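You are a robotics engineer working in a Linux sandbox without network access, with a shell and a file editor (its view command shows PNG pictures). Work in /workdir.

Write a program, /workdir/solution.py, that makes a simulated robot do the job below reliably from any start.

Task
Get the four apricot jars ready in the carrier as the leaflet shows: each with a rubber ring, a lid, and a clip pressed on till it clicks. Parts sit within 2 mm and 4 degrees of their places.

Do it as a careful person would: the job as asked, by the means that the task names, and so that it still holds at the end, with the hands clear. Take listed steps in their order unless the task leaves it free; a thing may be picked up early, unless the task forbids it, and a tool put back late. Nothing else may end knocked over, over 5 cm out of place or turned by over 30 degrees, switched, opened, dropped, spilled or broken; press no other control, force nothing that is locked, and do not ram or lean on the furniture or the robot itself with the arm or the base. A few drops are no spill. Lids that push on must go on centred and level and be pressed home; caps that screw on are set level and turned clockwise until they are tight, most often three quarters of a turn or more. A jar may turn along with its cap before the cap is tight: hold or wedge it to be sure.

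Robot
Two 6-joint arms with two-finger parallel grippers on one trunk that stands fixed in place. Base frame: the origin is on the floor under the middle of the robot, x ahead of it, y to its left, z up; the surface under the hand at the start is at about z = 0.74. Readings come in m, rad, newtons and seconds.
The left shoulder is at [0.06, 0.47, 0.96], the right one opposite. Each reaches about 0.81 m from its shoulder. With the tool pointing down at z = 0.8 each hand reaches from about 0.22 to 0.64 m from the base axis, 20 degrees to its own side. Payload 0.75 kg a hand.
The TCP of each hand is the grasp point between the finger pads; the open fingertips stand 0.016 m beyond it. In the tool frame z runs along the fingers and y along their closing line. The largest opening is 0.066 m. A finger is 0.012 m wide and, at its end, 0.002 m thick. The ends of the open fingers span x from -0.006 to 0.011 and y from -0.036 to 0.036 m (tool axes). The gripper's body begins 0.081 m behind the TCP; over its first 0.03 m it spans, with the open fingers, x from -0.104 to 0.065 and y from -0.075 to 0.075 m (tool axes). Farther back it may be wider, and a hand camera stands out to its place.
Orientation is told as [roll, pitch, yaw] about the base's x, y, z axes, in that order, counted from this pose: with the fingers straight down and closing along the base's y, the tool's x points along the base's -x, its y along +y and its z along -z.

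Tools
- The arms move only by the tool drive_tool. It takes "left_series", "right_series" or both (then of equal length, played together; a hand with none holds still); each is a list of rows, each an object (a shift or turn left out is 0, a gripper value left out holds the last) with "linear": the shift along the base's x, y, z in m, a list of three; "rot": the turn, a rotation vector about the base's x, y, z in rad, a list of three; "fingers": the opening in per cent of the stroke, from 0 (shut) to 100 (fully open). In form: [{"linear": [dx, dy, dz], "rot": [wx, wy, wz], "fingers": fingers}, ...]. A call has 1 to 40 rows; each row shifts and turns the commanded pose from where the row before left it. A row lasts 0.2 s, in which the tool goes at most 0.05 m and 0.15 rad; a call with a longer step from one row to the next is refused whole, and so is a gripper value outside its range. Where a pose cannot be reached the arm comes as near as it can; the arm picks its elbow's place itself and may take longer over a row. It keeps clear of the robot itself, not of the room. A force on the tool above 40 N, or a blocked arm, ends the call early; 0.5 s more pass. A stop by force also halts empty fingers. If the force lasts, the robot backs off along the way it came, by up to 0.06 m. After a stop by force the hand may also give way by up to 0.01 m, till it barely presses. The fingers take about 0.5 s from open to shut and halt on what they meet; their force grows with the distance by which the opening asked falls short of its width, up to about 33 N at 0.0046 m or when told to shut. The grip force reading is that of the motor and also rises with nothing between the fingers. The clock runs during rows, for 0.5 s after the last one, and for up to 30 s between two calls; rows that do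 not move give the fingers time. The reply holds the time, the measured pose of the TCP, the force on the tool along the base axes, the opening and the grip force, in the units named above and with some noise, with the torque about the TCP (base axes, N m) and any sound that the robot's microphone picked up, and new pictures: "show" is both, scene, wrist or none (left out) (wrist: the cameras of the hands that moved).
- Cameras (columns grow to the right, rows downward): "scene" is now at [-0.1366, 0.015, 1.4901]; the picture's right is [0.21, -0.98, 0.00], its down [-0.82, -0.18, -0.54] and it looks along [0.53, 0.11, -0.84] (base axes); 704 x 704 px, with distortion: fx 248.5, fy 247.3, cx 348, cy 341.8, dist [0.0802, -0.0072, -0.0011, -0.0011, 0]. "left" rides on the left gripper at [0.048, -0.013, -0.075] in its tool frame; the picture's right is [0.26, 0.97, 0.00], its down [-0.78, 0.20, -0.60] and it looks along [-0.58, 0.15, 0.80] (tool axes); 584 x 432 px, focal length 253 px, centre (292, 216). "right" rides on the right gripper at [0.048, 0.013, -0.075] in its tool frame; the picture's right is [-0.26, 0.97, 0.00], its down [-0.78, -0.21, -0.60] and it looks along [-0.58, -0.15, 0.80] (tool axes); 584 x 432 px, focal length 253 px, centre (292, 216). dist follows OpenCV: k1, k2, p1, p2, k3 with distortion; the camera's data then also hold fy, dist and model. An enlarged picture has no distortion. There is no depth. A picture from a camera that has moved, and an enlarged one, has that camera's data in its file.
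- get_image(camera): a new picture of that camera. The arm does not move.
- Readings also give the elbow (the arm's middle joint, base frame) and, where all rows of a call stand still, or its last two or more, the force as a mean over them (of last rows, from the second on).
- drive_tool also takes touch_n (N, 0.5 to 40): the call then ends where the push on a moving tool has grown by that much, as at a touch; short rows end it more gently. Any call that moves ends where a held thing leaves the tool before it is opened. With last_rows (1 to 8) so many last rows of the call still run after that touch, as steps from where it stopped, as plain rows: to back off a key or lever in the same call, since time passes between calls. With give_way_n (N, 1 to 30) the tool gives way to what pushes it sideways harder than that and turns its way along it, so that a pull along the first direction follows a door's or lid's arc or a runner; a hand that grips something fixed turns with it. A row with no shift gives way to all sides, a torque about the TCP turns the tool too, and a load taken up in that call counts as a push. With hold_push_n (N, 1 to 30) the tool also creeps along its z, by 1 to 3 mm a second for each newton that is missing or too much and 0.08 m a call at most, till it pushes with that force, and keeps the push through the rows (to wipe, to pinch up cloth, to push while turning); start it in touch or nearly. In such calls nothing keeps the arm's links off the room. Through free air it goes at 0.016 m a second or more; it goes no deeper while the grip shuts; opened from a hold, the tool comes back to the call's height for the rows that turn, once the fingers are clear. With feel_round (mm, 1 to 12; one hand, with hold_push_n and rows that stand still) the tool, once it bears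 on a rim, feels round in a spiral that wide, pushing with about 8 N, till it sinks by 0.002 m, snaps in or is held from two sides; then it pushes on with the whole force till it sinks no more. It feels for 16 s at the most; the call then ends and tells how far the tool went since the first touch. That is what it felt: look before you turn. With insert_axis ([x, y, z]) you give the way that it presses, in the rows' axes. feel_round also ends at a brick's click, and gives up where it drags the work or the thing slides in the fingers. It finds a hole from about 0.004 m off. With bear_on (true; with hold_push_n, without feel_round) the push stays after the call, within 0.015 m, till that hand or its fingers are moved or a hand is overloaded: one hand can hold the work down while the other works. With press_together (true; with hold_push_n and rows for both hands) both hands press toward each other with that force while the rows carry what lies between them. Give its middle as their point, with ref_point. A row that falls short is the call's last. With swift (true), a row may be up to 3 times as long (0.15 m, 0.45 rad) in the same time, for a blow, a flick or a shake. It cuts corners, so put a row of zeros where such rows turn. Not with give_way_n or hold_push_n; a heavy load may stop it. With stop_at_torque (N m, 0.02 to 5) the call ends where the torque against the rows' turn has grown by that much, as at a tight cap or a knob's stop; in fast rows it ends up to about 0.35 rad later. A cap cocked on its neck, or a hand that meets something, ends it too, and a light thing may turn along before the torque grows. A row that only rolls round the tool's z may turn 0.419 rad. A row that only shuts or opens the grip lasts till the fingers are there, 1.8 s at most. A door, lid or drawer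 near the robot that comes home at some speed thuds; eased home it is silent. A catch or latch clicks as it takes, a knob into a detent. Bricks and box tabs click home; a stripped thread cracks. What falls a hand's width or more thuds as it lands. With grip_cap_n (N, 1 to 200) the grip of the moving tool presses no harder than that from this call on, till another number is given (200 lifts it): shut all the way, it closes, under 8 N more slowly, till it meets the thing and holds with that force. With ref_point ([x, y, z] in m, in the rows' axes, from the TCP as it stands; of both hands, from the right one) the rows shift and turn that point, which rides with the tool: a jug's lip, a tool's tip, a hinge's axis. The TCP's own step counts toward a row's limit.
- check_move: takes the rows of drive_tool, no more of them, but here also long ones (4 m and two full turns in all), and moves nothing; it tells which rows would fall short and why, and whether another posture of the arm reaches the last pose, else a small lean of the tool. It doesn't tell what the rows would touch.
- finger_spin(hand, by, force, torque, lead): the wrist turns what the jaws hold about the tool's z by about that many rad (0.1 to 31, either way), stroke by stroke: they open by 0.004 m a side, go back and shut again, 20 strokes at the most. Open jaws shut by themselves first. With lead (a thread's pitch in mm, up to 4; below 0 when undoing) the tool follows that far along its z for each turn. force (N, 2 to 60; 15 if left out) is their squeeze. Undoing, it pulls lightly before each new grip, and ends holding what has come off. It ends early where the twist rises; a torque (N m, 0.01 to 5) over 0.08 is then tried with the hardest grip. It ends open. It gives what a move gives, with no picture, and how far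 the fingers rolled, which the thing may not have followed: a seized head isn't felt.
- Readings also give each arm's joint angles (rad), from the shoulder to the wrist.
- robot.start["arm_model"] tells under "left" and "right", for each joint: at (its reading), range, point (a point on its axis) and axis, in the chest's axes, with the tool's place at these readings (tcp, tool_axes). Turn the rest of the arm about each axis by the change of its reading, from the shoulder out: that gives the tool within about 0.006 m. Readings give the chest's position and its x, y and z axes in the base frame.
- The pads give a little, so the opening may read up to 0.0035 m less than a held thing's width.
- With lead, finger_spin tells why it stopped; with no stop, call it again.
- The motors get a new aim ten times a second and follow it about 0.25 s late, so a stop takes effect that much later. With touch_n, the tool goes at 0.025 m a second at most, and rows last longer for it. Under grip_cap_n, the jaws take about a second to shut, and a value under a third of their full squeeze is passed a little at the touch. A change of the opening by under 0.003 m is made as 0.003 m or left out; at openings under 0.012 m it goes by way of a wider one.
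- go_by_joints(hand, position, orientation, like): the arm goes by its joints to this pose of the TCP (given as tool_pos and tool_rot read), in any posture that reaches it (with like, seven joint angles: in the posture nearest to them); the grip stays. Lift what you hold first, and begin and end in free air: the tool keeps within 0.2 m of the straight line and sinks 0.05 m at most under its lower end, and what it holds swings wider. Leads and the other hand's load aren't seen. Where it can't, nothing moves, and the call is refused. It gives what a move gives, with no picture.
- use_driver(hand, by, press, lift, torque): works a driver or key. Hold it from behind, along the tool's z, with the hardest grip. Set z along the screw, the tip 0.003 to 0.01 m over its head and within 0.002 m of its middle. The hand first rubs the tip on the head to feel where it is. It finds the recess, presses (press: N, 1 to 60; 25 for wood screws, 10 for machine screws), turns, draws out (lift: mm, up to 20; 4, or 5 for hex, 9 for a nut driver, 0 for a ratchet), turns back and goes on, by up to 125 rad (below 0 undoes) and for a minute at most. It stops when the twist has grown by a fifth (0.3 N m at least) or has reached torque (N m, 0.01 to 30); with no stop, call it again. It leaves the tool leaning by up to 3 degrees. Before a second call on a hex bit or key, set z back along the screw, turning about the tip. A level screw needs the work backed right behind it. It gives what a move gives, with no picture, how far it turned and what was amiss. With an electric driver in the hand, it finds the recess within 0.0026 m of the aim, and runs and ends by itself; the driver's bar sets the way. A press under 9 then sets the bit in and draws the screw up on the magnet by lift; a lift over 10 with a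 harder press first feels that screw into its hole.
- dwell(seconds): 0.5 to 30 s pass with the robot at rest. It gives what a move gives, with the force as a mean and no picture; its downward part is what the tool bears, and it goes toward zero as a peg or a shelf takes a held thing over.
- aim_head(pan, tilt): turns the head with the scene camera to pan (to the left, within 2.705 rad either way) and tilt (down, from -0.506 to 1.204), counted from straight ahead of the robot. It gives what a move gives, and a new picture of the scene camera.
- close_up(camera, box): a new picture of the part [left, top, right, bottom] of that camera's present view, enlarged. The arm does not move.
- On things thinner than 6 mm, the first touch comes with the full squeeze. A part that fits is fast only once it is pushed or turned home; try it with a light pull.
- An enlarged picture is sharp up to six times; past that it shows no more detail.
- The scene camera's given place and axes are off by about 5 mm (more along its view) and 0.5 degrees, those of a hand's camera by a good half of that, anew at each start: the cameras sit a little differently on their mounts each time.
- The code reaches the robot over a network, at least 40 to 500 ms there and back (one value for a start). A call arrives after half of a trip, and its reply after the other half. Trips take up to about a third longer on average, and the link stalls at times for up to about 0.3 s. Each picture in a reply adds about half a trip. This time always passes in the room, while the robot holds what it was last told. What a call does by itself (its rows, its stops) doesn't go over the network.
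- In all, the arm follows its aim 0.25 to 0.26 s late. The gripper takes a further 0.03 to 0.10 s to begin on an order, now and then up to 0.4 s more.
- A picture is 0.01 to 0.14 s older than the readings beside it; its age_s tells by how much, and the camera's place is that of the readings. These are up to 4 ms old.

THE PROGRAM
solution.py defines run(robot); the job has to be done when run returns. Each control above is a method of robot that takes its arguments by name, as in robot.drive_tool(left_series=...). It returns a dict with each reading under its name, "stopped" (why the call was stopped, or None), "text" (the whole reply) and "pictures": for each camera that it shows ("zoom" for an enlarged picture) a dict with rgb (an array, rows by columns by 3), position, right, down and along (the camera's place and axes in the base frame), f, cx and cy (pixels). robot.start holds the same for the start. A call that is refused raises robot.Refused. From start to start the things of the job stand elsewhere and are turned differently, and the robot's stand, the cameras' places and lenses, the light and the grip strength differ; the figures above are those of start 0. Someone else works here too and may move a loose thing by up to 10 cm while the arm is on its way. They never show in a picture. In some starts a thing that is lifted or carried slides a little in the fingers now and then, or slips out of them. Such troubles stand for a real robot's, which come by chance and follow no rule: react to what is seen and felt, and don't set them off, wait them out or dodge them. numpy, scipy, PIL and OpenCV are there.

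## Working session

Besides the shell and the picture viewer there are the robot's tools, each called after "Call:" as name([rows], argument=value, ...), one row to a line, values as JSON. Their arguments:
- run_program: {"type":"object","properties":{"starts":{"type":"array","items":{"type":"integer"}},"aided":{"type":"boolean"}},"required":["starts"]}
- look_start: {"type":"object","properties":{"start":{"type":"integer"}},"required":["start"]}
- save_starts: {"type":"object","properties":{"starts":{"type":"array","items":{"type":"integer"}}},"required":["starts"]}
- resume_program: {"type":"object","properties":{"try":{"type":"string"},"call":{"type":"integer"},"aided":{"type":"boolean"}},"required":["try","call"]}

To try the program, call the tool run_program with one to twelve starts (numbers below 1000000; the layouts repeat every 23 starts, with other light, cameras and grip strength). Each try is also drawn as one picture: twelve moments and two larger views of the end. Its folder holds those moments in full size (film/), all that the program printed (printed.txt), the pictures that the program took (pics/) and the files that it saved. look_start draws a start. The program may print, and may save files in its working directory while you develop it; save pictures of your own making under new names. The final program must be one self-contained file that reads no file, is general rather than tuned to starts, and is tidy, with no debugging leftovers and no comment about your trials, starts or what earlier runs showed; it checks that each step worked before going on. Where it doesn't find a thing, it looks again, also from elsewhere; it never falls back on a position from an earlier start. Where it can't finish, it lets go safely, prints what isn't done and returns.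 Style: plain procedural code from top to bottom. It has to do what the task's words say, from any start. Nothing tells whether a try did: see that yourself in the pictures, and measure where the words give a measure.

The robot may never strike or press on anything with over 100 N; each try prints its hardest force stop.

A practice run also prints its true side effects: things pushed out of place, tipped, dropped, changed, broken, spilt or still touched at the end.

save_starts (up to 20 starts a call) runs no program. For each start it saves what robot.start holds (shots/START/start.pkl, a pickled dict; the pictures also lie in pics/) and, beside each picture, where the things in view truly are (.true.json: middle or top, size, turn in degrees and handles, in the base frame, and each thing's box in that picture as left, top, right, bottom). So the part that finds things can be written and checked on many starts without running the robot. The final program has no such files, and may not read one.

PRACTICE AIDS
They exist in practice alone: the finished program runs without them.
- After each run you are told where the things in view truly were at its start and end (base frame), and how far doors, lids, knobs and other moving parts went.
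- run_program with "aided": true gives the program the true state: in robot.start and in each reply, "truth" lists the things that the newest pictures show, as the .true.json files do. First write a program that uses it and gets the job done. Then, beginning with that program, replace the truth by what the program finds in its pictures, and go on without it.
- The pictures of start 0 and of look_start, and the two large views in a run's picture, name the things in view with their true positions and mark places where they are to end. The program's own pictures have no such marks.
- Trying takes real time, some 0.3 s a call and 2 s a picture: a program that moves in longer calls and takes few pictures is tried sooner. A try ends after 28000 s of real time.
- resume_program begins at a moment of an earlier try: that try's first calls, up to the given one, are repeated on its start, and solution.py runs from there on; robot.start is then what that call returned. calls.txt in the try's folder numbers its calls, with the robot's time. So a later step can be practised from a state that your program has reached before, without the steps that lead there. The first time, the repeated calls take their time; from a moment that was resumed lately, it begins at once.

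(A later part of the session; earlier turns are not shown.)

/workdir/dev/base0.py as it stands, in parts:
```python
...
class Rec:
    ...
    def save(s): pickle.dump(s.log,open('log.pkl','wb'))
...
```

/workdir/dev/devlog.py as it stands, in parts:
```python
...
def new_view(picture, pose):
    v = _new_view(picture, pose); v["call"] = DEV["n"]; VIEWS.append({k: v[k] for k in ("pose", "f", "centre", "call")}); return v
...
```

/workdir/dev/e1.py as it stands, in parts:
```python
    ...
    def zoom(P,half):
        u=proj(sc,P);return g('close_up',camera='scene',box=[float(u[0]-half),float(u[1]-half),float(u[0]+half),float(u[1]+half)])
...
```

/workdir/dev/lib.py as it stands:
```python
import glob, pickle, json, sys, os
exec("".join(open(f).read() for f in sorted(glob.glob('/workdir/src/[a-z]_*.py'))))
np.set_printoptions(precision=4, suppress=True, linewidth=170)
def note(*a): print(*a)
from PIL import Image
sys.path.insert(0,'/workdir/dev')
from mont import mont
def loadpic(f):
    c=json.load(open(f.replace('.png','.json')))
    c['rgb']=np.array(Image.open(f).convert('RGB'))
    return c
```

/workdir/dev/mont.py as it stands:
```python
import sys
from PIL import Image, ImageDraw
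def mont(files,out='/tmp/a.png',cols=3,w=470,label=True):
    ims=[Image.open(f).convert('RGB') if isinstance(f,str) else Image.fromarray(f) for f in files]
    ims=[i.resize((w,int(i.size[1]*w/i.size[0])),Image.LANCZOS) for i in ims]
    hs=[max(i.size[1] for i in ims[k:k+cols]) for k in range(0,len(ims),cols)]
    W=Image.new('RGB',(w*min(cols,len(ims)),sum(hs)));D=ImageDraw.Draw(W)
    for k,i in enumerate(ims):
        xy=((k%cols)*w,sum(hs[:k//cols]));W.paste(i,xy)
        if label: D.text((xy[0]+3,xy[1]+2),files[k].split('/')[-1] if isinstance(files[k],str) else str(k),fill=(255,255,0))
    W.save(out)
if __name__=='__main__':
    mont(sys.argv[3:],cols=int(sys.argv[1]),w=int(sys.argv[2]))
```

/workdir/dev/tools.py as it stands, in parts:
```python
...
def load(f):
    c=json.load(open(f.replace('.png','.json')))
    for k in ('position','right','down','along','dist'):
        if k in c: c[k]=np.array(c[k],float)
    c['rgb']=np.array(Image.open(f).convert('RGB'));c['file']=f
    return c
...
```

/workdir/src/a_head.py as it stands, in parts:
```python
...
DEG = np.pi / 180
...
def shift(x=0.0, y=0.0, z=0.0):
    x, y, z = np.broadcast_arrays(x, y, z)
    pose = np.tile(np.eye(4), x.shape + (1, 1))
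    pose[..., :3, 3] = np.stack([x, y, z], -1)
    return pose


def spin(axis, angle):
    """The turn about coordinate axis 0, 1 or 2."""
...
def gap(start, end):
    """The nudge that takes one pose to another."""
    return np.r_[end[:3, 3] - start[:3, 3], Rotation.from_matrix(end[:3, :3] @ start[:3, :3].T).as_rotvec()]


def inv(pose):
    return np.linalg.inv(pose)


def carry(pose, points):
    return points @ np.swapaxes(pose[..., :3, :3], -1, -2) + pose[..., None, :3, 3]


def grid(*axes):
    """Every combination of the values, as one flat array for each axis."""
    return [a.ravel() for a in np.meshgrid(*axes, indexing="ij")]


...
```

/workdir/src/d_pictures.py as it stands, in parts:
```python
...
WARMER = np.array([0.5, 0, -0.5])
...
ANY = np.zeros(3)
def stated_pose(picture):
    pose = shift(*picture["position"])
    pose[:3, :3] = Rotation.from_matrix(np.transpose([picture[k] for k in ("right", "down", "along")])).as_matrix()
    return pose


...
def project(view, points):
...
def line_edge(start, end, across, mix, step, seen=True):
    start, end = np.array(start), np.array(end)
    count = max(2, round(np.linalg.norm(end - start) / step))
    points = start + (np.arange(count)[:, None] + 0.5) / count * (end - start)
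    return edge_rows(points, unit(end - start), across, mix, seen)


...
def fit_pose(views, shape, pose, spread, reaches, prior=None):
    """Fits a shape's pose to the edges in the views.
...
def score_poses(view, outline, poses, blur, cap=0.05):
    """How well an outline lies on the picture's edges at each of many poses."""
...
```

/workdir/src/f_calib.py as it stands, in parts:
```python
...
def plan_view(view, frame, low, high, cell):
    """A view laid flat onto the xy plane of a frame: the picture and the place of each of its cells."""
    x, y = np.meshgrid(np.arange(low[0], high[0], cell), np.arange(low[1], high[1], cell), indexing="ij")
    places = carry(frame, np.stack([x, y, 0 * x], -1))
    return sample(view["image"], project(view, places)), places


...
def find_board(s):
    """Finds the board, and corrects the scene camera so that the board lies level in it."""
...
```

Call:
run_program(starts=[1,5,12,13,14,15,16,17,18,20,21,22], aided=true)

```text
start 1: the program ran to its end; ended at 13 s after 19 calls; force stops 0; side effects: none; picture: runs/027_start1/film.png
truly, at the start (base frame, m): jar carrier middle [0.54, -0.025, 0.764], turned -90.0 degrees; apricot jar middle [0.767, 0.247, 0.768], turned -98.0 degrees; rubber ring middle [0.645, -0.19, 0.761], turned -90.0 degrees; tin lid middle [0.656, -0.366, 0.754], turned 5.0 degrees; apricot jar middle [0.546, 0.191, 0.798], turned -89.0 degrees; rubber ring middle [0.645, -0.265, 0.761], turned -90.0 degrees; tin lid middle [0.573, -0.355, 0.754], turned -90.0 degrees; apricot jar middle [0.653, 0.353, 0.798], turned -47.0 degrees; rubber ring middle [0.573, -0.19, 0.761], turned -90.0 degrees; tin lid middle [0.478, -0.388, 0.754], turned 75.0 degrees; apricot jar middle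 [0.522, 0.285, 0.798], turned -136.0 degrees; rubber ring middle [0.573, -0.265, 0.761], turned -90.0 degrees; tin lid middle [0.477, -0.241, 0.754], turned -12.0 degrees; spring clip middle [0.455, 0.135, 0.767], turned -90.0 degrees; spring clip middle [0.404, 0.31, 0.746], turned -84.0 degrees; spring clip middle [0.455, 0.285, 0.767], turned -90.0 degrees
truly, at the end (base frame, m): jar carrier middle [0.54, -0.025, 0.764], turned -90.0 degrees; apricot jar middle [0.767, 0.247, 0.768], turned -98.0 degrees; rubber ring middle [0.645, -0.19, 0.761], turned -90.0 degrees; tin lid middle [0.656, -0.366, 0.754], turned 5.0 degrees; apricot jar middle [0.546, 0.191, 0.798], turned -89.0 degrees; rubber ring middle [0.645, -0.265, 0.761], turned -90.0 degrees; tin lid middle [0.573, -0.355, 0.754], turned -90.0 degrees; apricot jar middle [0.653, 0.353, 0.798], turned -47.0 degrees; rubber ring middle [0.573, -0.19, 0.761], turned -90.0 degrees; tin lid middle [0.478, -0.388, 0.754], turned 75.0 degrees; apricot jar middle [0.522, 0.285, 0.798], turned -136.0 degrees; rubber ring middle [0.573, -0.265, 0.761], turned -90.0 degrees; tin lid middle [0.477, -0.241, 0.754], turned -12.0 degrees; spring clip middle [0.455, 0.135, 0.767], turned -90.0 degrees; spring clip middle [0.404, 0.31, 0.746], turned -84.0 degrees; spring clip middle [0.455, 0.285, 0.767], turned -90.0 degrees
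calls 19 pictures 15 real 25 s cpu 2 s rss 172 MB

start 5: the program ran to its end; ended at 12 s after 17 calls; force stops 0; side effects: none; picture: runs/027_start5/film.png
truly, at the start (base frame, m): jar carrier middle [0.54, 0.025, 0.764], turned -90.0 degrees; apricot jar middle [0.676, 0.302, 0.798], turned 141.0 degrees; rubber ring middle [0.645, -0.14, 0.761], turned -90.0 degrees; tin lid middle [0.668, -0.293, 0.754], turned -115.0 degrees; apricot jar middle [0.559, 0.319, 0.798], turned 167.0 degrees; rubber ring middle [0.645, -0.215, 0.761], turned -90.0 degrees; tin lid middle [0.573, -0.305, 0.754], turned -90.0 degrees; apricot jar middle [0.525, 0.225, 0.798], turned -90.0 degrees; rubber ring middle [0.573, -0.14, 0.761], turned -90.0 degrees; tin lid middle [0.497, -0.305, 0.754], turned -90.0 degrees; apricot jar middle [0.639, 0.486, 0.769], turned 177.0 degrees; rubber ring middle [0.573, -0.215, 0.761], turned -90.0 degrees; tin lid middle [0.419, -0.207, 0.753], turned 116.0 degrees; spring clip middle [0.454, 0.234, 0.755], turned 32.0 degrees; spring clip middle [0.305, 0.216, 0.746], turned -168.0 degrees; spring clip middle [0.474, 0.346, 0.755], turned 99.0 degrees
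truly, at the end (base frame, m): jar carrier middle [0.54, 0.025, 0.764], turned -90.0 degrees; apricot jar middle [0.676, 0.302, 0.798], turned 141.0 degrees; rubber ring middle [0.645, -0.14, 0.761], turned -90.0 degrees; tin lid middle [0.668, -0.293, 0.754], turned -115.0 degrees; apricot jar middle [0.559, 0.319, 0.798], turned 167.0 degrees; rubber ring middle [0.645, -0.215, 0.761], turned -90.0 degrees; tin lid middle [0.573, -0.305, 0.754], turned -90.0 degrees; apricot jar middle [0.525, 0.225, 0.798], turned -90.0 degrees; rubber ring middle [0.573, -0.14, 0.761], turned -90.0 degrees; tin lid middle [0.497, -0.305, 0.754], turned -90.0 degrees; apricot jar middle [0.639, 0.486, 0.769], turned 177.0 degrees; rubber ring middle [0.573, -0.215, 0.761], turned -90.0 degrees; tin lid middle [0.419, -0.207, 0.753], turned 116.0 degrees; spring clip middle [0.454, 0.234, 0.755], turned 32.0 degrees; spring clip middle [0.305, 0.216, 0.746], turned -168.0 degrees; spring clip middle [0.474, 0.346, 0.755], turned 99.0 degrees
calls 17 pictures 13 real 21 s cpu 2 s rss 172 MB

start 12: the program ran to its end; ended at 13 s after 17 calls; force stops 0; side effects: none; picture: runs/027_start12/film.png
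truly, at the start (base frame, m): jar carrier middle [0.54, 0.075, 0.764], turned -90.0 degrees; apricot jar middle [0.666, 0.343, 0.798], turned 99.0 degrees; rubber ring middle [0.645, -0.09, 0.761], turned -90.0 degrees; tin lid middle [0.645, -0.255, 0.754], turned -90.0 degrees; apricot jar middle [0.62, 0.431, 0.798], turned -123.0 degrees; rubber ring middle [0.645, -0.165, 0.761], turned -90.0 degrees; tin lid middle [0.573, -0.255, 0.754], turned -90.0 degrees; apricot jar middle [0.525, 0.275, 0.798], turned -90.0 degrees; rubber ring middle [0.573, -0.09, 0.761], turned -90.0 degrees; tin lid middle [0.497, -0.255, 0.754], turned -90.0 degrees; apricot jar middle [0.525, 0.365, 0.798], turned -90.0 degrees; rubber ring middle [0.573, -0.165, 0.761], turned -90.0 degrees; tin lid middle [0.497, -0.175, 0.754], turned -90.0 degrees; spring clip middle [0.553, 0.459, 0.754], turned -86.0 degrees; spring clip middle [0.4, 0.342, 0.751], turned -67.0 degrees; spring clip middle [0.492, 0.441, 0.755], turned 35.0 degrees
truly, at the end (base frame, m): jar carrier middle [0.54, 0.075, 0.764], turned -90.0 degrees; apricot jar middle [0.666, 0.343, 0.798], turned 99.0 degrees; rubber ring middle [0.645, -0.09, 0.761], turned -90.0 degrees; tin lid middle [0.645, -0.255, 0.754], turned -90.0 degrees; apricot jar middle [0.62, 0.431, 0.798], turned -123.0 degrees; rubber ring middle [0.645, -0.165, 0.761], turned -90.0 degrees; tin lid middle [0.573, -0.255, 0.754], turned -90.0 degrees; apricot jar middle [0.525, 0.275, 0.798], turned -90.0 degrees; rubber ring middle [0.573, -0.09, 0.761], turned -90.0 degrees; tin lid middle [0.497, -0.255, 0.754], turned -90.0 degrees; apricot jar middle [0.525, 0.365, 0.798], turned -90.0 degrees; rubber ring middle [0.573,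 -0.165, 0.761], turned -90.0 degrees; tin lid middle [0.497, -0.175, 0.754], turned -90.0 degrees; spring clip middle [0.553, 0.459, 0.754], turned -86.0 degrees; spring clip middle [0.4, 0.342, 0.751], turned -67.0 degrees; spring clip middle [0.492, 0.441, 0.755], turned 35.0 degrees
calls 17 pictures 13 real 21 s cpu 2 s rss 173 MB

start 13: the program ran to its end; ended at 15 s after 19 calls; force stops 0; side effects: none; picture: runs/027_start13/film.png
truly, at the start (base frame, m): jar carrier middle [0.54, 0.025, 0.764], turned -90.0 degrees; apricot jar middle [0.769, 0.279, 0.769], turned -83.0 degrees; rubber ring middle [0.645, -0.14, 0.761], turned -90.0 degrees; tin lid middle [0.667, -0.32, 0.754], turned -62.0 degrees; apricot jar middle [0.566, 0.39, 0.798], turned 99.0 degrees; rubber ring middle [0.645, -0.215, 0.761], turned -90.0 degrees; tin lid middle [0.573, -0.305, 0.754], turned -90.0 degrees; apricot jar middle [0.6, 0.227, 0.798], turned 9.0 degrees; rubber ring middle [0.573, -0.14, 0.761], turned -90.0 degrees; tin lid middle [0.474, -0.312, 0.754], turned 129.0 degrees; apricot jar middle [0.525, 0.315, 0.798], turned -90.0 degrees; rubber ring middle [0.573, -0.215, 0.761], turned -90.0 degrees; tin lid middle [0.463, -0.199, 0.754], turned -83.0 degrees; spring clip middle [0.455, 0.185, 0.767], turned -90.0 degrees; spring clip middle [0.475, 0.372, 0.755], turned -19.0 degrees; spring clip middle [0.404, 0.348, 0.746], turned -98.0 degrees
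truly, at the end (base frame, m): jar carrier middle [0.54, 0.025, 0.764], turned -90.0 degrees; apricot jar middle [0.769, 0.279, 0.769], turned -83.0 degrees; rubber ring middle [0.645, -0.14, 0.761], turned -90.0 degrees; tin lid middle [0.667, -0.32, 0.754], turned -62.0 degrees; apricot jar middle [0.566, 0.39, 0.798], turned 99.0 degrees; rubber ring middle [0.645, -0.215, 0.761], turned -90.0 degrees; tin lid middle [0.573, -0.305, 0.754], turned -90.0 degrees; apricot jar middle [0.6, 0.227, 0.798], turned 9.0 degrees; rubber ring middle [0.573, -0.14, 0.761], turned -90.0 degrees; tin lid middle [0.474, -0.312, 0.754], turned 129.0 degrees; apricot jar middle [0.525, 0.315, 0.798], turned -90.0 degrees; rubber ring middle [0.573, -0.215, 0.761], turned -90.0 degrees; tin lid middle [0.463, -0.199, 0.754], turned -83.0 degrees; spring clip middle [0.455, 0.185, 0.767], turned -90.0 degrees; spring clip middle [0.475, 0.372, 0.755], turned -19.0 degrees; spring clip middle [0.404, 0.348, 0.746], turned -98.0 degrees
calls 19 pictures 15 real 25 s cpu 2 s rss 173 MB

start 14: the program ran to its end; ended at 12 s after 19 calls; force stops 0; side effects: none; picture: runs/027_start14/film.png
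truly, at the start (base frame, m): jar carrier middle [0.54, -0.025, 0.764], turned -90.0 degrees; apricot jar middle [0.607, 0.248, 0.798], turned 149.0 degrees; rubber ring middle [0.645, -0.19, 0.761], turned -90.0 degrees; tin lid middle [0.645, -0.355, 0.754], turned -90.0 degrees; apricot jar middle [0.614, 0.344, 0.798], turned -61.0 degrees; rubber ring middle [0.645, -0.265, 0.761], turned -90.0 degrees; tin lid middle [0.545, -0.362, 0.754], turned 106.0 degrees; apricot jar middle [0.525, 0.175, 0.798], turned -90.0 degrees; rubber ring middle [0.573, -0.19, 0.761], turned -90.0 degrees; tin lid middle [0.416, -0.299, 0.752], turned -82.0 degrees; apricot jar middle [0.525, 0.265, 0.798], turned -90.0 degrees; rubber ring middle [0.573, -0.265, 0.761], turned -90.0 degrees; tin lid middle [0.497, -0.275, 0.754], turned -90.0 degrees; spring clip middle [0.455, 0.135, 0.767], turned -90.0 degrees; spring clip middle [0.483, 0.338, 0.755], turned -147.0 degrees; spring clip middle [0.414, 0.301, 0.752], turned -87.0 degrees
truly, at the end (base frame, m): jar carrier middle [0.54, -0.025, 0.764], turned -90.0 degrees; apricot jar middle [0.607, 0.248, 0.798], turned 149.0 degrees; rubber ring middle [0.645, -0.19, 0.761], turned -90.0 degrees; tin lid middle [0.645, -0.355, 0.754], turned -90.0 degrees; apricot jar middle [0.614, 0.344, 0.798], turned -61.0 degrees; rubber ring middle [0.645, -0.265, 0.761], turned -90.0 degrees; tin lid middle [0.545, -0.362, 0.754], turned 106.0 degrees; apricot jar middle [0.525, 0.175, 0.798], turned -90.0 degrees; rubber ring middle [0.573, -0.19, 0.761], turned -90.0 degrees; tin lid middle [0.416, -0.299, 0.752], turned -82.0 degrees; apricot jar middle [0.525, 0.265, 0.798], turned -90.0 degrees; rubber ring middle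 [0.573, -0.265, 0.761], turned -90.0 degrees; tin lid middle [0.497, -0.275, 0.754], turned -90.0 degrees; spring clip middle [0.455, 0.135, 0.767], turned -90.0 degrees; spring clip middle [0.483, 0.338, 0.755], turned -147.0 degrees; spring clip middle [0.414, 0.301, 0.752], turned -87.0 degrees
calls 19 pictures 15 real 25 s cpu 2 s rss 173 MB

start 15: the program ran to its end; ended at 16 s after 17 calls; force stops 0; side effects: none; picture: runs/027_start15/film.png
truly, at the start (base frame, m): jar carrier middle [0.54, -0.025, 0.764], turned -90.0 degrees; apricot jar middle [0.615, 0.175, 0.798], turned -90.0 degrees; rubber ring middle [0.645, -0.19, 0.761], turned -90.0 degrees; tin lid middle [0.645, -0.355, 0.754], turned -90.0 degrees; apricot jar middle [0.629, 0.256, 0.798], turned 174.0 degrees; rubber ring middle [0.645, -0.265, 0.761], turned -90.0 degrees; tin lid middle [0.573, -0.355, 0.754], turned -90.0 degrees; apricot jar middle [0.525, 0.175, 0.798], turned -90.0 degrees; rubber ring middle [0.573, -0.19, 0.761], turned -90.0 degrees; tin lid middle [0.497, -0.355, 0.754], turned -90.0 degrees; apricot jar middle [0.572, 0.346, 0.798], turned 166.0 degrees; rubber ring middle [0.573, -0.265, 0.761], turned -90.0 degrees; tin lid middle [0.443, -0.259, 0.754], turned 89.0 degrees; spring clip middle [0.54, 0.228, 0.755], turned -172.0 degrees; spring clip middle [0.421, 0.36, 0.754], turned 129.0 degrees; spring clip middle [0.312, 0.12, 0.746], turned -122.0 degrees
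truly, at the end (base frame, m): jar carrier middle [0.54, -0.025, 0.764], turned -90.0 degrees; apricot jar middle [0.615, 0.175, 0.798], turned -90.0 degrees; rubber ring middle [0.645, -0.19, 0.761], turned -90.0 degrees; tin lid middle [0.645, -0.355, 0.754], turned -90.0 degrees; apricot jar middle [0.629, 0.256, 0.798], turned 174.0 degrees; rubber ring middle [0.645, -0.265, 0.761], turned -90.0 degrees; tin lid middle [0.573, -0.355, 0.754], turned -90.0 degrees; apricot jar middle [0.525, 0.175, 0.798], turned -90.0 degrees; rubber ring middle [0.573, -0.19, 0.761], turned -90.0 degrees; tin lid middle [0.497, -0.355, 0.754], turned -90.0 degrees; apricot jar middle [0.572, 0.346, 0.798], turned 166.0 degrees; rubber ring middle [0.573, -0.265, 0.761], turned -90.0 degrees; tin lid middle [0.443, -0.259, 0.754], turned 89.0 degrees; spring clip middle [0.54, 0.228, 0.755], turned -172.0 degrees; spring clip middle [0.421, 0.36, 0.754], turned 129.0 degrees; spring clip middle [0.312, 0.12, 0.746], turned -122.0 degrees
calls 17 pictures 13 real 25 s cpu 2 s rss 173 MB

start 16: the program ran to its end; ended at 13 s after 17 calls; force stops 0; side effects: none; picture: runs/027_start16/film.png
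truly, at the start (base frame, m): jar carrier middle [0.54, -0.025, 0.764], turned -90.0 degrees; apricot jar middle [0.664, 0.269, 0.798], turned -54.0 degrees; rubber ring middle [0.645, -0.19, 0.761], turned -90.0 degrees; tin lid middle [0.645, -0.355, 0.754], turned -90.0 degrees; apricot jar middle [0.519, 0.44, 0.769], turned -7.0 degrees; rubber ring middle [0.645, -0.265, 0.761], turned -90.0 degrees; tin lid middle [0.573, -0.355, 0.754], turned -90.0 degrees; apricot jar middle [0.525, 0.175, 0.798], turned -90.0 degrees; rubber ring middle [0.573, -0.19, 0.761], turned -90.0 degrees; tin lid middle [0.497, -0.355, 0.754], turned -90.0 degrees; apricot jar middle [0.524, 0.278, 0.798], turned -86.0 degrees; rubber ring middle [0.573, -0.265, 0.761], turned -90.0 degrees; tin lid middle [0.497, -0.275, 0.754], turned -90.0 degrees; spring clip middle [0.457, 0.16, 0.755], turned 140.0 degrees; spring clip middle [0.376, 0.279, 0.746], turned -83.0 degrees; spring clip middle [0.433, 0.274, 0.755], turned -60.0 degrees
truly, at the end (base frame, m): jar carrier middle [0.54, -0.025, 0.764], turned -90.0 degrees; apricot jar middle [0.664, 0.269, 0.798], turned -54.0 degrees; rubber ring middle [0.645, -0.19, 0.761], turned -90.0 degrees; tin lid middle [0.645, -0.355, 0.754], turned -90.0 degrees; apricot jar middle [0.519, 0.44, 0.769], turned -7.0 degrees; rubber ring middle [0.645, -0.265, 0.761], turned -90.0 degrees; tin lid middle [0.573, -0.355, 0.754], turned -90.0 degrees; apricot jar middle [0.525, 0.175, 0.798], turned -90.0 degrees; rubber ring middle [0.573, -0.19, 0.761], turned -90.0 degrees; tin lid middle [0.497, -0.355, 0.754], turned -90.0 degrees; apricot jar middle [0.524, 0.278, 0.798], turned -86.0 degrees; rubber ring middle [0.573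, -0.265, 0.761], turned -90.0 degrees; tin lid middle [0.497, -0.275, 0.754], turned -90.0 degrees; spring clip middle [0.457, 0.16, 0.755], turned 140.0 degrees; spring clip middle [0.376, 0.279, 0.746], turned -83.0 degrees; spring clip middle [0.433, 0.274, 0.755], turned -60.0 degrees
calls 17 pictures 13 real 24 s cpu 2 s rss 172 MB

start 17: the program ran to its end; ended at 14 s after 19 calls; force stops 0; side effects: none; picture: runs/027_start17/film.png
truly, at the start (base frame, m): jar carrier middle [0.54, 0.025, 0.764], turned -90.0 degrees; apricot jar middle [0.613, 0.315, 0.798], turned 99.0 degrees; rubber ring middle [0.645, -0.14, 0.761], turned -90.0 degrees; tin lid middle [0.59, -0.312, 0.754], turned -48.0 degrees; apricot jar middle [0.771, 0.341, 0.768], turned -85.0 degrees; rubber ring middle [0.645, -0.215, 0.761], turned -90.0 degrees; tin lid middle [0.411, -0.24, 0.751], turned 34.0 degrees; apricot jar middle [0.506, 0.487, 0.768], turned 177.0 degrees; rubber ring middle [0.573, -0.14, 0.761], turned -90.0 degrees; tin lid middle [0.497, -0.305, 0.754], turned -90.0 degrees; apricot jar middle [0.582, 0.234, 0.798], turned 172.0 degrees; rubber ring middle [0.573, -0.215, 0.761], turned -90.0 degrees; tin lid middle [0.697, -0.29, 0.752], turned 74.0 degrees; spring clip middle [0.496, 0.226, 0.755], turned -165.0 degrees; spring clip middle [0.41, 0.399, 0.752], turned 70.0 degrees; spring clip middle [0.401, 0.314, 0.755], turned -101.0 degrees
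truly, at the end (base frame, m): jar carrier middle [0.54, 0.025, 0.764], turned -90.0 degrees; apricot jar middle [0.613, 0.315, 0.798], turned 99.0 degrees; rubber ring middle [0.645, -0.14, 0.761], turned -90.0 degrees; tin lid middle [0.59, -0.312, 0.754], turned -48.0 degrees; apricot jar middle [0.771, 0.341, 0.768], turned -85.0 degrees; rubber ring middle [0.645, -0.215, 0.761], turned -90.0 degrees; tin lid middle [0.411, -0.24, 0.751], turned 34.0 degrees; apricot jar middle [0.506, 0.487, 0.768], turned 177.0 degrees; rubber ring middle [0.573, -0.14, 0.761], turned -90.0 degrees; tin lid middle [0.497, -0.305, 0.754], turned -90.0 degrees; apricot jar middle [0.582, 0.234, 0.798], turned 172.0 degrees; rubber ring middle [0.573, -0.215, 0.761], turned -90.0 degrees; tin lid middle [0.697, -0.29, 0.752], turned 74.0 degrees; spring clip middle [0.496, 0.226, 0.755], turned -165.0 degrees; spring clip middle [0.41, 0.399, 0.752], turned 70.0 degrees; spring clip middle [0.401, 0.314, 0.755], turned -101.0 degrees
calls 19 pictures 15 real 25 s cpu 2 s rss 173 MB

start 18: the program ran to its end; ended at 14 s after 17 calls; force stops 0; side effects: none; picture: runs/027_start18/film.png
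truly, at the start (base frame, m): jar carrier middle [0.54, -0.025, 0.764], turned -90.0 degrees; apricot jar middle [0.62, 0.184, 0.798], turned -7.0 degrees; rubber ring middle [0.645, -0.19, 0.761], turned -90.0 degrees; tin lid middle [0.652, -0.371, 0.754], turned 166.0 degrees; apricot jar middle [0.615, 0.265, 0.798], turned -90.0 degrees; rubber ring middle [0.645, -0.265, 0.761], turned -90.0 degrees; tin lid middle [0.573, -0.355, 0.754], turned -90.0 degrees; apricot jar middle [0.532, 0.207, 0.798], turned -85.0 degrees; rubber ring middle [0.573, -0.19, 0.761], turned -90.0 degrees; tin lid middle [0.497, -0.355, 0.754], turned -90.0 degrees; apricot jar middle [0.595, 0.344, 0.798], turned -165.0 degrees; rubber ring middle [0.573, -0.265, 0.761], turned -90.0 degrees; tin lid middle [0.474, -0.284, 0.754], turned -103.0 degrees; spring clip middle [0.455, 0.135, 0.767], turned -90.0 degrees; spring clip middle [0.471, 0.218, 0.755], turned 93.0 degrees; spring clip middle [0.414, 0.334, 0.753], turned 45.0 degrees
truly, at the end (base frame, m): jar carrier middle [0.54, -0.025, 0.764], turned -90.0 degrees; apricot jar middle [0.62, 0.184, 0.798], turned -7.0 degrees; rubber ring middle [0.645, -0.19, 0.761], turned -90.0 degrees; tin lid middle [0.652, -0.371, 0.754], turned 166.0 degrees; apricot jar middle [0.615, 0.265, 0.798], turned -90.0 degrees; rubber ring middle [0.645, -0.265, 0.761], turned -90.0 degrees; tin lid middle [0.573, -0.355, 0.754], turned -90.0 degrees; apricot jar middle [0.532, 0.207, 0.798], turned -85.0 degrees; rubber ring middle [0.573, -0.19, 0.761], turned -90.0 degrees; tin lid middle [0.497, -0.355, 0.754], turned -90.0 degrees; apricot jar middle [0.595, 0.344, 0.798], turned -165.0 degrees; rubber ring middle [0.573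, -0.265, 0.761], turned -90.0 degrees; tin lid middle [0.474, -0.284, 0.754], turned -103.0 degrees; spring clip middle [0.455, 0.135, 0.767], turned -90.0 degrees; spring clip middle [0.471, 0.218, 0.755], turned 93.0 degrees; spring clip middle [0.414, 0.334, 0.753], turned 45.0 degrees
calls 17 pictures 13 real 24 s cpu 2 s rss 172 MB

start 20: the program ran to its end; ended at 14 s after 17 calls; force stops 0; side effects: none; picture: runs/027_start20/film.png
truly, at the start (base frame, m): jar carrier middle [0.54, -0.075, 0.764], turned -90.0 degrees; apricot jar middle [0.615, 0.125, 0.798], turned -90.0 degrees; rubber ring middle [0.645, -0.24, 0.761], turned -90.0 degrees; tin lid middle [0.693, -0.405, 0.752], turned -96.0 degrees; apricot jar middle [0.604, 0.269, 0.798], turned -133.0 degrees; rubber ring middle [0.645, -0.315, 0.761], turned -90.0 degrees; tin lid middle [0.61, -0.388, 0.754], turned -173.0 degrees; apricot jar middle [0.525, 0.125, 0.798], turned -90.0 degrees; rubber ring middle [0.573, -0.24, 0.761], turned -90.0 degrees; tin lid middle [0.497, -0.405, 0.754], turned -90.0 degrees; apricot jar middle [0.514, 0.295, 0.798], turned -7.0 degrees; rubber ring middle [0.573, -0.315, 0.761], turned -90.0 degrees; tin lid middle [0.429, -0.292, 0.754], turned -176.0 degrees; spring clip middle [0.45, 0.066, 0.755], turned -54.0 degrees; spring clip middle [0.399, 0.221, 0.746], turned -89.0 degrees; spring clip middle [0.491, 0.212, 0.755], turned 42.0 degrees
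truly, at the end (base frame, m): jar carrier middle [0.54, -0.075, 0.764], turned -90.0 degrees; apricot jar middle [0.615, 0.125, 0.798], turned -90.0 degrees; rubber ring middle [0.645, -0.24, 0.761], turned -90.0 degrees; tin lid middle [0.693, -0.405, 0.752], turned -96.0 degrees; apricot jar middle [0.604, 0.269, 0.798], turned -133.0 degrees; rubber ring middle [0.645, -0.315, 0.761], turned -90.0 degrees; tin lid middle [0.61, -0.388, 0.754], turned -173.0 degrees; apricot jar middle [0.525, 0.125, 0.798], turned -90.0 degrees; rubber ring middle [0.573, -0.24, 0.761], turned -90.0 degrees; tin lid middle [0.497, -0.405, 0.754], turned -90.0 degrees; apricot jar middle [0.514, 0.295, 0.798], turned -7.0 degrees; rubber ring middle [0.573, -0.315, 0.761], turned -90.0 degrees; tin lid middle [0.429, -0.292, 0.754], turned -176.0 degrees; spring clip middle [0.45, 0.066, 0.755], turned -54.0 degrees; spring clip middle [0.399, 0.221, 0.746], turned -89.0 degrees; spring clip middle [0.491, 0.212, 0.755], turned 42.0 degrees
calls 17 pictures 13 real 25 s cpu 2 s rss 173 MB

start 21: the program ran to its end; ended at 21 s after 19 calls; force stops 0; side effects: none; picture: runs/027_start21/film.png
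truly, at the start (base frame, m): jar carrier middle [0.54, -0.075, 0.764], turned -90.0 degrees; apricot jar middle [0.504, 0.378, 0.769], turned 5.0 degrees; rubber ring middle [0.645, -0.24, 0.761], turned -90.0 degrees; tin lid middle [0.676, -0.402, 0.754], turned -30.0 degrees; apricot jar middle [0.653, 0.203, 0.798], turned 168.0 degrees; rubber ring middle [0.645, -0.315, 0.761], turned -90.0 degrees; tin lid middle [0.559, -0.431, 0.754], turned 93.0 degrees; apricot jar middle [0.509, 0.13, 0.798], turned -107.0 degrees; rubber ring middle [0.573, -0.24, 0.761], turned -90.0 degrees; tin lid middle [0.495, -0.352, 0.754], turned -113.0 degrees; apricot jar middle [0.525, 0.215, 0.798], turned -90.0 degrees; rubber ring middle [0.573, -0.315, 0.761], turned -90.0 degrees; tin lid middle [0.409, -0.343, 0.751], turned 33.0 degrees; spring clip middle [0.586, 0.184, 0.755], turned -105.0 degrees; spring clip middle [0.408, 0.202, 0.746], turned -86.0 degrees; spring clip middle [0.455, 0.235, 0.767], turned -90.0 degrees
truly, at the end (base frame, m): jar carrier middle [0.54, -0.075, 0.764], turned -90.0 degrees; apricot jar middle [0.504, 0.378, 0.769], turned 5.0 degrees; rubber ring middle [0.645, -0.24, 0.761], turned -90.0 degrees; tin lid middle [0.676, -0.402, 0.754], turned -30.0 degrees; apricot jar middle [0.653, 0.203, 0.798], turned 168.0 degrees; rubber ring middle [0.645, -0.315, 0.761], turned -90.0 degrees; tin lid middle [0.559, -0.431, 0.754], turned 93.0 degrees; apricot jar middle [0.509, 0.13, 0.798], turned -107.0 degrees; rubber ring middle [0.573, -0.24, 0.761], turned -90.0 degrees; tin lid middle [0.495, -0.352, 0.754], turned -113.0 degrees; apricot jar middle [0.525, 0.215, 0.798], turned -90.0 degrees; rubber ring middle [0.573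, -0.315, 0.761], turned -90.0 degrees; tin lid middle [0.409, -0.343, 0.751], turned 33.0 degrees; spring clip middle [0.586, 0.184, 0.755], turned -105.0 degrees; spring clip middle [0.408, 0.202, 0.746], turned -86.0 degrees; spring clip middle [0.455, 0.235, 0.767], turned -90.0 degrees
calls 19 pictures 15 real 30 s cpu 2 s rss 173 MB

start 22: the program ran to its end; ended at 21 s after 19 calls; force stops 0; side effects: none; picture: runs/027_start22/film.png
truly, at the start (base frame, m): jar carrier middle [0.54, 0.075, 0.764], turned -90.0 degrees; apricot jar middle [0.511, 0.4, 0.798], turned -83.0 degrees; rubber ring middle [0.645, -0.09, 0.761], turned -90.0 degrees; tin lid middle [0.645, -0.255, 0.754], turned -90.0 degrees; apricot jar middle [0.615, 0.365, 0.798], turned -90.0 degrees; rubber ring middle [0.645, -0.165, 0.761], turned -90.0 degrees; tin lid middle [0.573, -0.255, 0.754], turned -90.0 degrees; apricot jar middle [0.585, 0.28, 0.798], turned -144.0 degrees; rubber ring middle [0.573, -0.09, 0.761], turned -90.0 degrees; tin lid middle [0.497, -0.255, 0.754], turned -90.0 degrees; apricot jar middle [0.627, 0.53, 0.769], turned 6.0 degrees; rubber ring middle [0.573, -0.165, 0.761], turned -90.0 degrees; tin lid middle [0.434, -0.173, 0.754], turned -165.0 degrees; spring clip middle [0.413, 0.262, 0.752], turned 107.0 degrees; spring clip middle [0.508, 0.294, 0.755], turned 71.0 degrees; spring clip middle [0.397, 0.355, 0.746], turned -113.0 degrees
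truly, at the end (base frame, m): jar carrier middle [0.54, 0.075, 0.764], turned -90.0 degrees; apricot jar middle [0.511, 0.4, 0.798], turned -83.0 degrees; rubber ring middle [0.645, -0.09, 0.761], turned -90.0 degrees; tin lid middle [0.645, -0.255, 0.754], turned -90.0 degrees; apricot jar middle [0.615, 0.365, 0.798], turned -90.0 degrees; rubber ring middle [0.645, -0.165, 0.761], turned -90.0 degrees; tin lid middle [0.573, -0.255, 0.754], turned -90.0 degrees; apricot jar middle [0.585, 0.28, 0.798], turned -144.0 degrees; rubber ring middle [0.573, -0.09, 0.761], turned -90.0 degrees; tin lid middle [0.497, -0.255, 0.754], turned -90.0 degrees; apricot jar middle [0.627, 0.53, 0.769], turned 6.0 degrees; rubber ring middle [0.573, -0.165, 0.761], turned -90.0 degrees; tin lid middle [0.434, -0.173, 0.754], turned -165.0 degrees; spring clip middle [0.413, 0.262, 0.752], turned 107.0 degrees; spring clip middle [0.508, 0.294, 0.755], turned 71.0 degrees; spring clip middle [0.397, 0.355, 0.746], turned -113.0 degrees
calls 19 pictures 15 real 30 s cpu 2 s rss 173 MB
```

```bash
cd /workdir; cat > dev/mkdata.py <<'E'
exec(open('/workdir/dev/lib.py').read())
os.makedirs('/workdir/dev/data',exist_ok=True)
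for k in range(23):
    d=[x for x in (f'runs/027_start{k}',f'runs/026_start{k}',f'runs/011_start{k}') if glob.glob(x+'/pics/*zoom.png')][0]
    Zs=[loadpic(f) for f in sorted(glob.glob(d+'/pics/*zoom.png'))]
    sc=loadpic(sorted(glob.glob(d+'/pics/*scene.png'))[1])
    it=iter(Zs)
    s={'scene':new_view(sc,stated_pose(sc))}
    turn_head=lambda s,p:None
    scene_view=lambda s,p:new_view(next(it),s['scene']['pose'])
    assert find_board(s)
    tiles=list(it) or Zs[1:]
    f=1290.
    corners=np.array([(np.array([[0,0],p['rgb'].shape[1::-1]])-[p['cx'],p['cy']])*f/p['f'] for p in tiles])
    low,high=corners[:,0].min(0)+[0,4],corners[:,1].max(0)-[0,4]
    canvas=np.zeros((*(high-low)[::-1].astype(int),3),np.uint8)
    for p,(first,_) in zip(tiles,corners):
        kk=f/p['f']; img=cv2.GaussianBlur(p['rgb'],(0,0),max(0.01,0.4*np.sqrt(max(0,1/kk**2-1))))
        cv2.warpAffine(img,np.c_[kk*np.eye(2),first-low+(kk-1)/2],canvas.shape[1::-1],canvas,cv2.INTER_LINEAR,cv2.BORDER_TRANSPARENT)
    T=json.load(open(f'shots/{k}/pics/000_scene.true.json'))['things']
    cy=[t for t in T if 'carrier' in t['name']][0]['centre'][1]
    pickle.dump(dict(pic=dict(rgb=canvas,f=f,cx=-low[0],cy=-low[1]),pose=s['scene']['pose'],board=s['board'],truth=T,cy=cy,scene=sc,wide=Zs[0]),open(f'dev/data/s{k}.pkl','wb'))
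    print(k,canvas.shape[:2],np.round((s['board'][:3,3]-[0.54,cy,0.749])*1000,1),end=' | ')
E
python3 dev/mkdata.py; python3 - <<'E'
exec(open('/workdir/dev/lib.py').read())
ims=[]
for k in range(23):
    d=pickle.load(open(f'dev/data/s{k}.pkl','rb'))
    v=new_view(d['scene'],d['pose'])
    fl,pl=plan_view(v,d['board']@shift(0,0,-0.009),(-0.4,-0.75),(0.6,0.75),0.004)
    im=np.ascontiguousarray(fl[::-1,::-1].clip(0,255).astype(np.uint8)); cv2.putText(im,str(k),(5,15),0,0.5,(255,255,0),1); ims.append(im)
ims+=[0*ims[0]]*2
Image.fromarray(np.vstack([np.hstack(ims[i:i+5]) for i in range(0,25,5)])).save('/tmp/a.png')
E
```

```text
0 (689, 1821) [2.6 3.2 0.7] | 1 (661, 1799) [-1.   3.3 -2.2] | 2 (653, 1790) [  4.9  -5.8 -15. ] | 3 (683, 1820) [-7.7  0.4 -3.1] | 4 (656, 1804) [ 7.7  4.5 -3.8] | 5 (662, 1817) [-3.4 -3.  -3.4] | 6 (658, 1787) [  1.8  -5.2 -10.2] | 7 (655, 1798) [ -3.4  -5.4 -10.8] | 8 (652, 1795) [ 5.   2.6 -3.5] | 9 (695, 1809) [ 3.3  2.8 -9.4] | 10 (665, 1826) [-11.3  -8.3   2.5] | 11 (658, 1790) [ 0.4 -6.3 -8.2] | 12 (654, 1784) [ 12.2 -10.3  -0.7] | 13 (661, 1818) [-11.   -0.5  -1.6] | 14 (672, 1825) [-11.2  -1.4  -1.3] | 15 (683, 1819) [-3.4 -2.4  6.8] | 16 (685, 1818) [-7.   1.7 -9.7] | 17 (686, 1805) [ 1.3  5.  -5. ] | 18 (678, 1824) [-10.2  -1.3  -9.3] | 19 (530, 1204) [-2.3 -1.2  0.5] | 20 (656, 1817) [ 2.3  3.5 -0.2] | 21 (659, 1822) [-8.6  0.2 -4.5] | 22 (680, 1841) [-12.6   8.9   1.5] | 
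```

View /tmp/a.png

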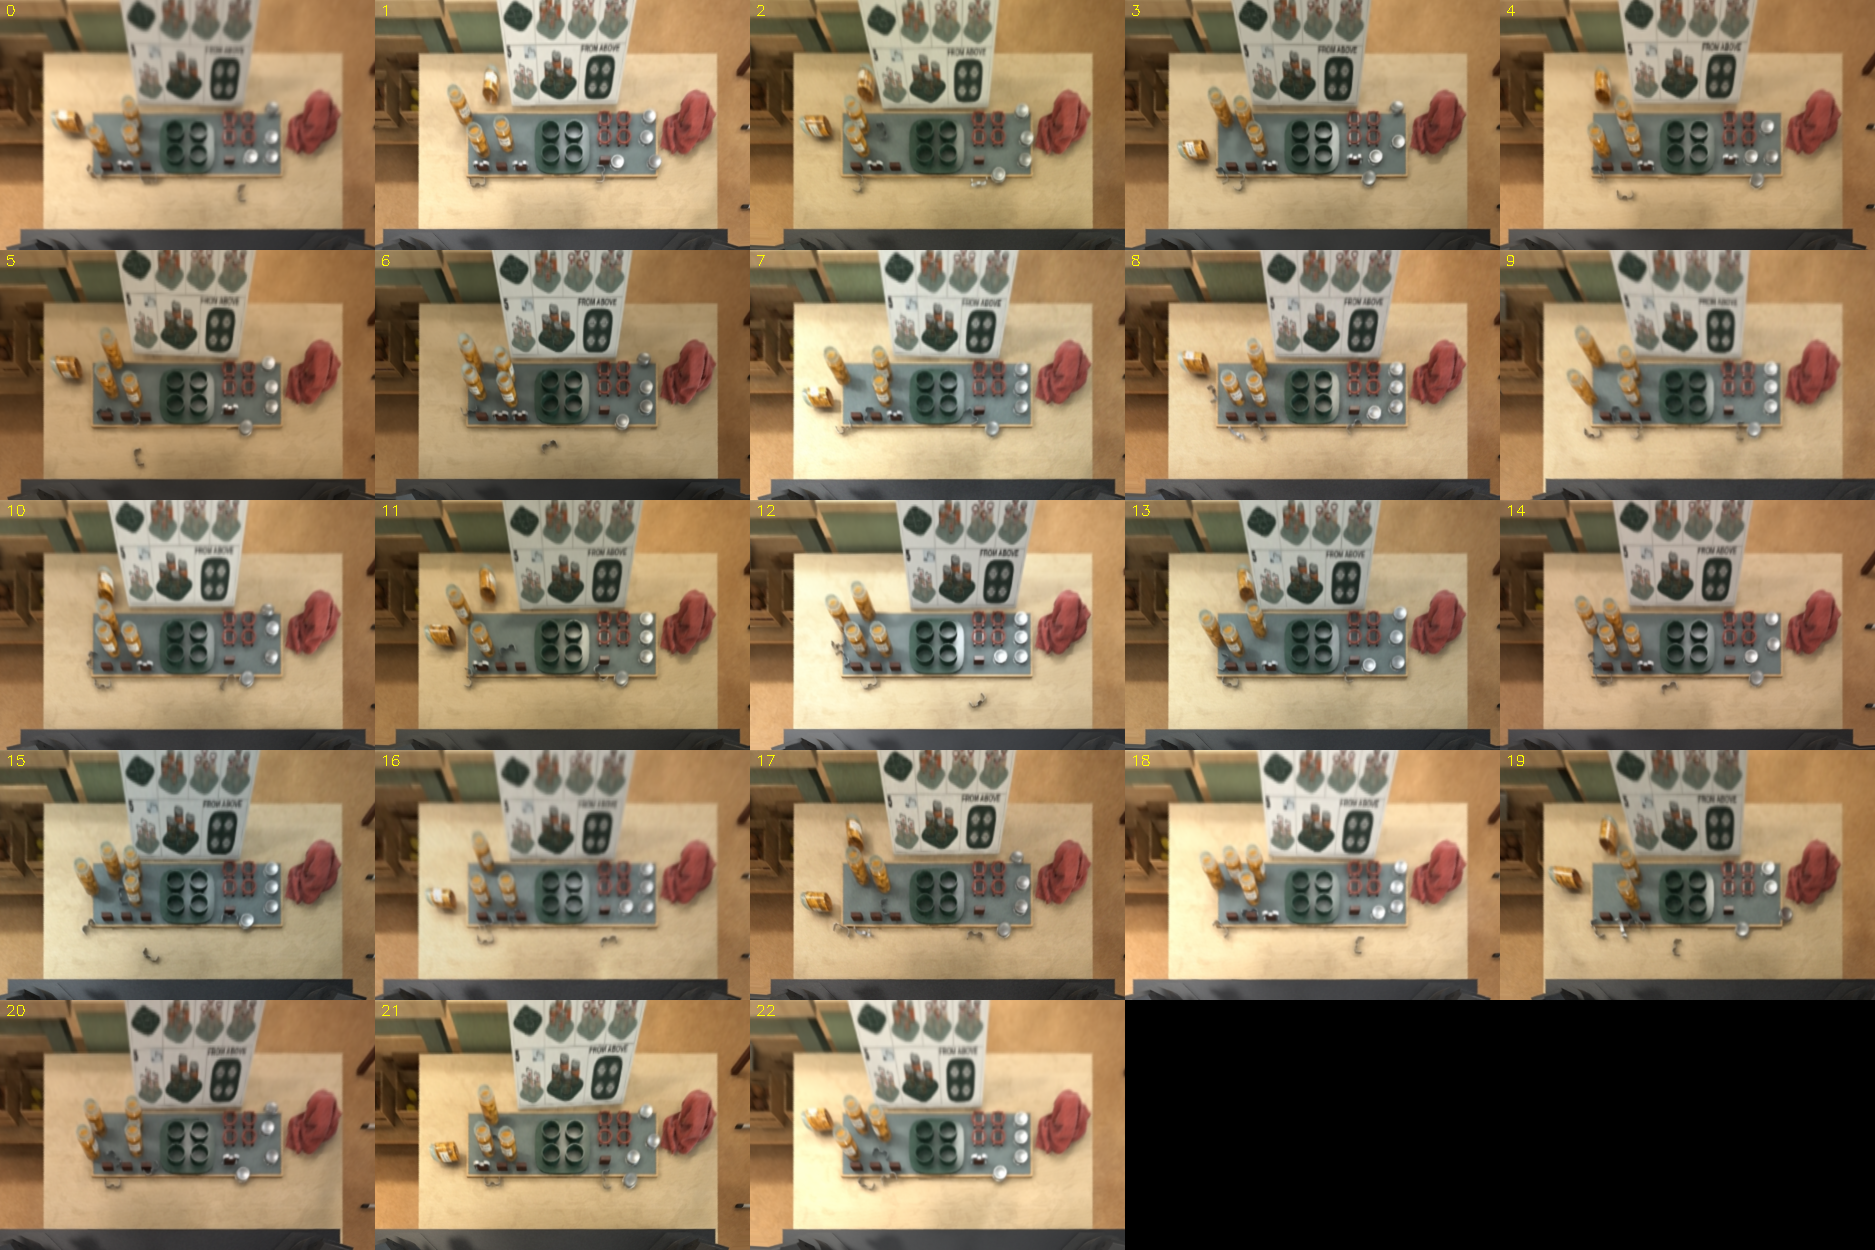

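```bash
cd /workdir; cat > /tmp/l.py <<'E'
exec(open('/workdir/dev/lib.py').read())
from scipy.optimize import least_squares
d=pickle.load(open('dev/data/s19.pkl','rb')); v=new_view(d['wide'],inv(d['board'])@d['pose'])
px=np.array([[232,252.5],[524.5,250],[528.5,25],[208,26]])
def cor(p):
    x,y,yaw,lean,W,H=p
    return carry(shift(x,y,-0.009)@spin(2,yaw)@spin(1,lean),np.array([[0,W/2,0],[0,-W/2,0],[0,-W/2,H],[0,W/2,H]]))
r=least_squares(lambda p:(project(v,cor(p))-px).ravel(),[0.17,0,0,0.2,0.4,0.3]); print(r.x,r.fun)
W,H,lean=r.x[4],r.x[5],r.x[3]
def shape(eye):
    c=carry(spin(1,lean),np.array([[0,W/2,0],[0,-W/2,0],[0,-W/2,H],[0,W/2,H]]))
    return np.vstack([line_edge(c[i],c[(i+1)%4],o,ANY if i==0 else WARMER,0.008) for i,o in enumerate((-Z,-Y,Z,Y))])
for k in range(23):
    d=pickle.load(open(f'dev/data/s{k}.pkl','rb')); v=new_view(d['wide'],inv(d['board'])@d['pose'])
    x,y,yaw=grid(np.arange(0.14,0.22,0.004),np.arange(-0.07,0.07,0.004),np.arange(-6,6.1,1)*DEG)
    P=shift(x,y,-0.009)@spin(2,yaw); sc=score_poses(v,shape(0)[::2],P,2.0); p=P[sc.argmax()]
    p,_,sh,_=fit_pose([v],shape,p,[0.01,0.01,0.0005,0.001,0.05,0.05],(4,3,2,1.5))
    print(k,np.round(p[:3,3]*1000),np.round(gap(np.eye(4),p)[3:]/DEG,1),round(sh,2),round(sc.max(),2),end=' |')
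E
python3 /tmp/l.py
```

```text
[ 0.18   -0.0042 -0.0002  0.5252  0.4218  0.3017] [ 0.011  -0.2096  0.0497  0.2098 -0.045  -0.2252 -0.0104  0.2248]
0 [179. -15.  -9.] [-0.  -0.5 -0.8] 1.0 0.72 |1 [181. -10.  -9.] [-0.  -0.3  1. ] 1.0 0.71 |2 [168.   6.  -8.] [-0.  -0.5  0.8] 1.0 0.74 |3 [178.  28.  -9.] [ 0.  -0.3 -0.5] 1.0 0.71 |4 [187.   5.  -8.] [-0.  -0.6 -0. ] 1.0 0.72 |5 [177.   5.  -8.] [ 0.  -0.5 -2.2] 1.0 0.72 |6 [170.  -6.  -8.] [-0.  -0.2  0.3] 0.99 0.83 |7 [172. -36.  -9.] [ 0.  -0.4 -1.6] 0.99 0.73 |8 [171. -62.  -8.] [-0.  -0.5 -0.3] 1.0 0.76 |9 [173.  -6.  -8.] [ 0.  -0.4 -1.5] 1.0 0.72 |10 [175.  22.  -8.] [-0.  -0.5  0.3] 1.0 0.74 |11 [167. -42.  -8.] [ 0.  -0.5  1.2] 1.0 0.8 |12 [167. -73.  -9.] [-0.  -0.4  0.3] 0.54 0.48 |13 [162.  -0.  -9.] [-0.  -0.3  0.1] 0.97 0.7 |14 [176.  20.  -8.] [-0.  -0.5 -0.2] 1.0 0.68 |15 [163.  -0.  -9.] [-0.  -0.4  0. ] 0.98 0.7 |16 [162.  -0.  -8.] [-0.  -0.4  0. ] 0.99 0.69 |17 [183. -38.  -8.] [-0.  -0.4  0.8] 1.0 0.73 |18 [171. -38.  -8.] [-0.  -0.4 -1.8] 1.0 0.73 |19 [179.  -4.  -8.] [-0.  -0.4  0.2] 1.0 0.74 |20 [169. -10.  -9.] [-0.  -0.4  1.5] 0.98 0.74 |21 [175. -34.  -9.] [-0.  -0.2  3. ] 1.0 0.83 |22 [170.  33.  -8.] [-0.  -0.5  0.8] 0.99 0.68 |
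```

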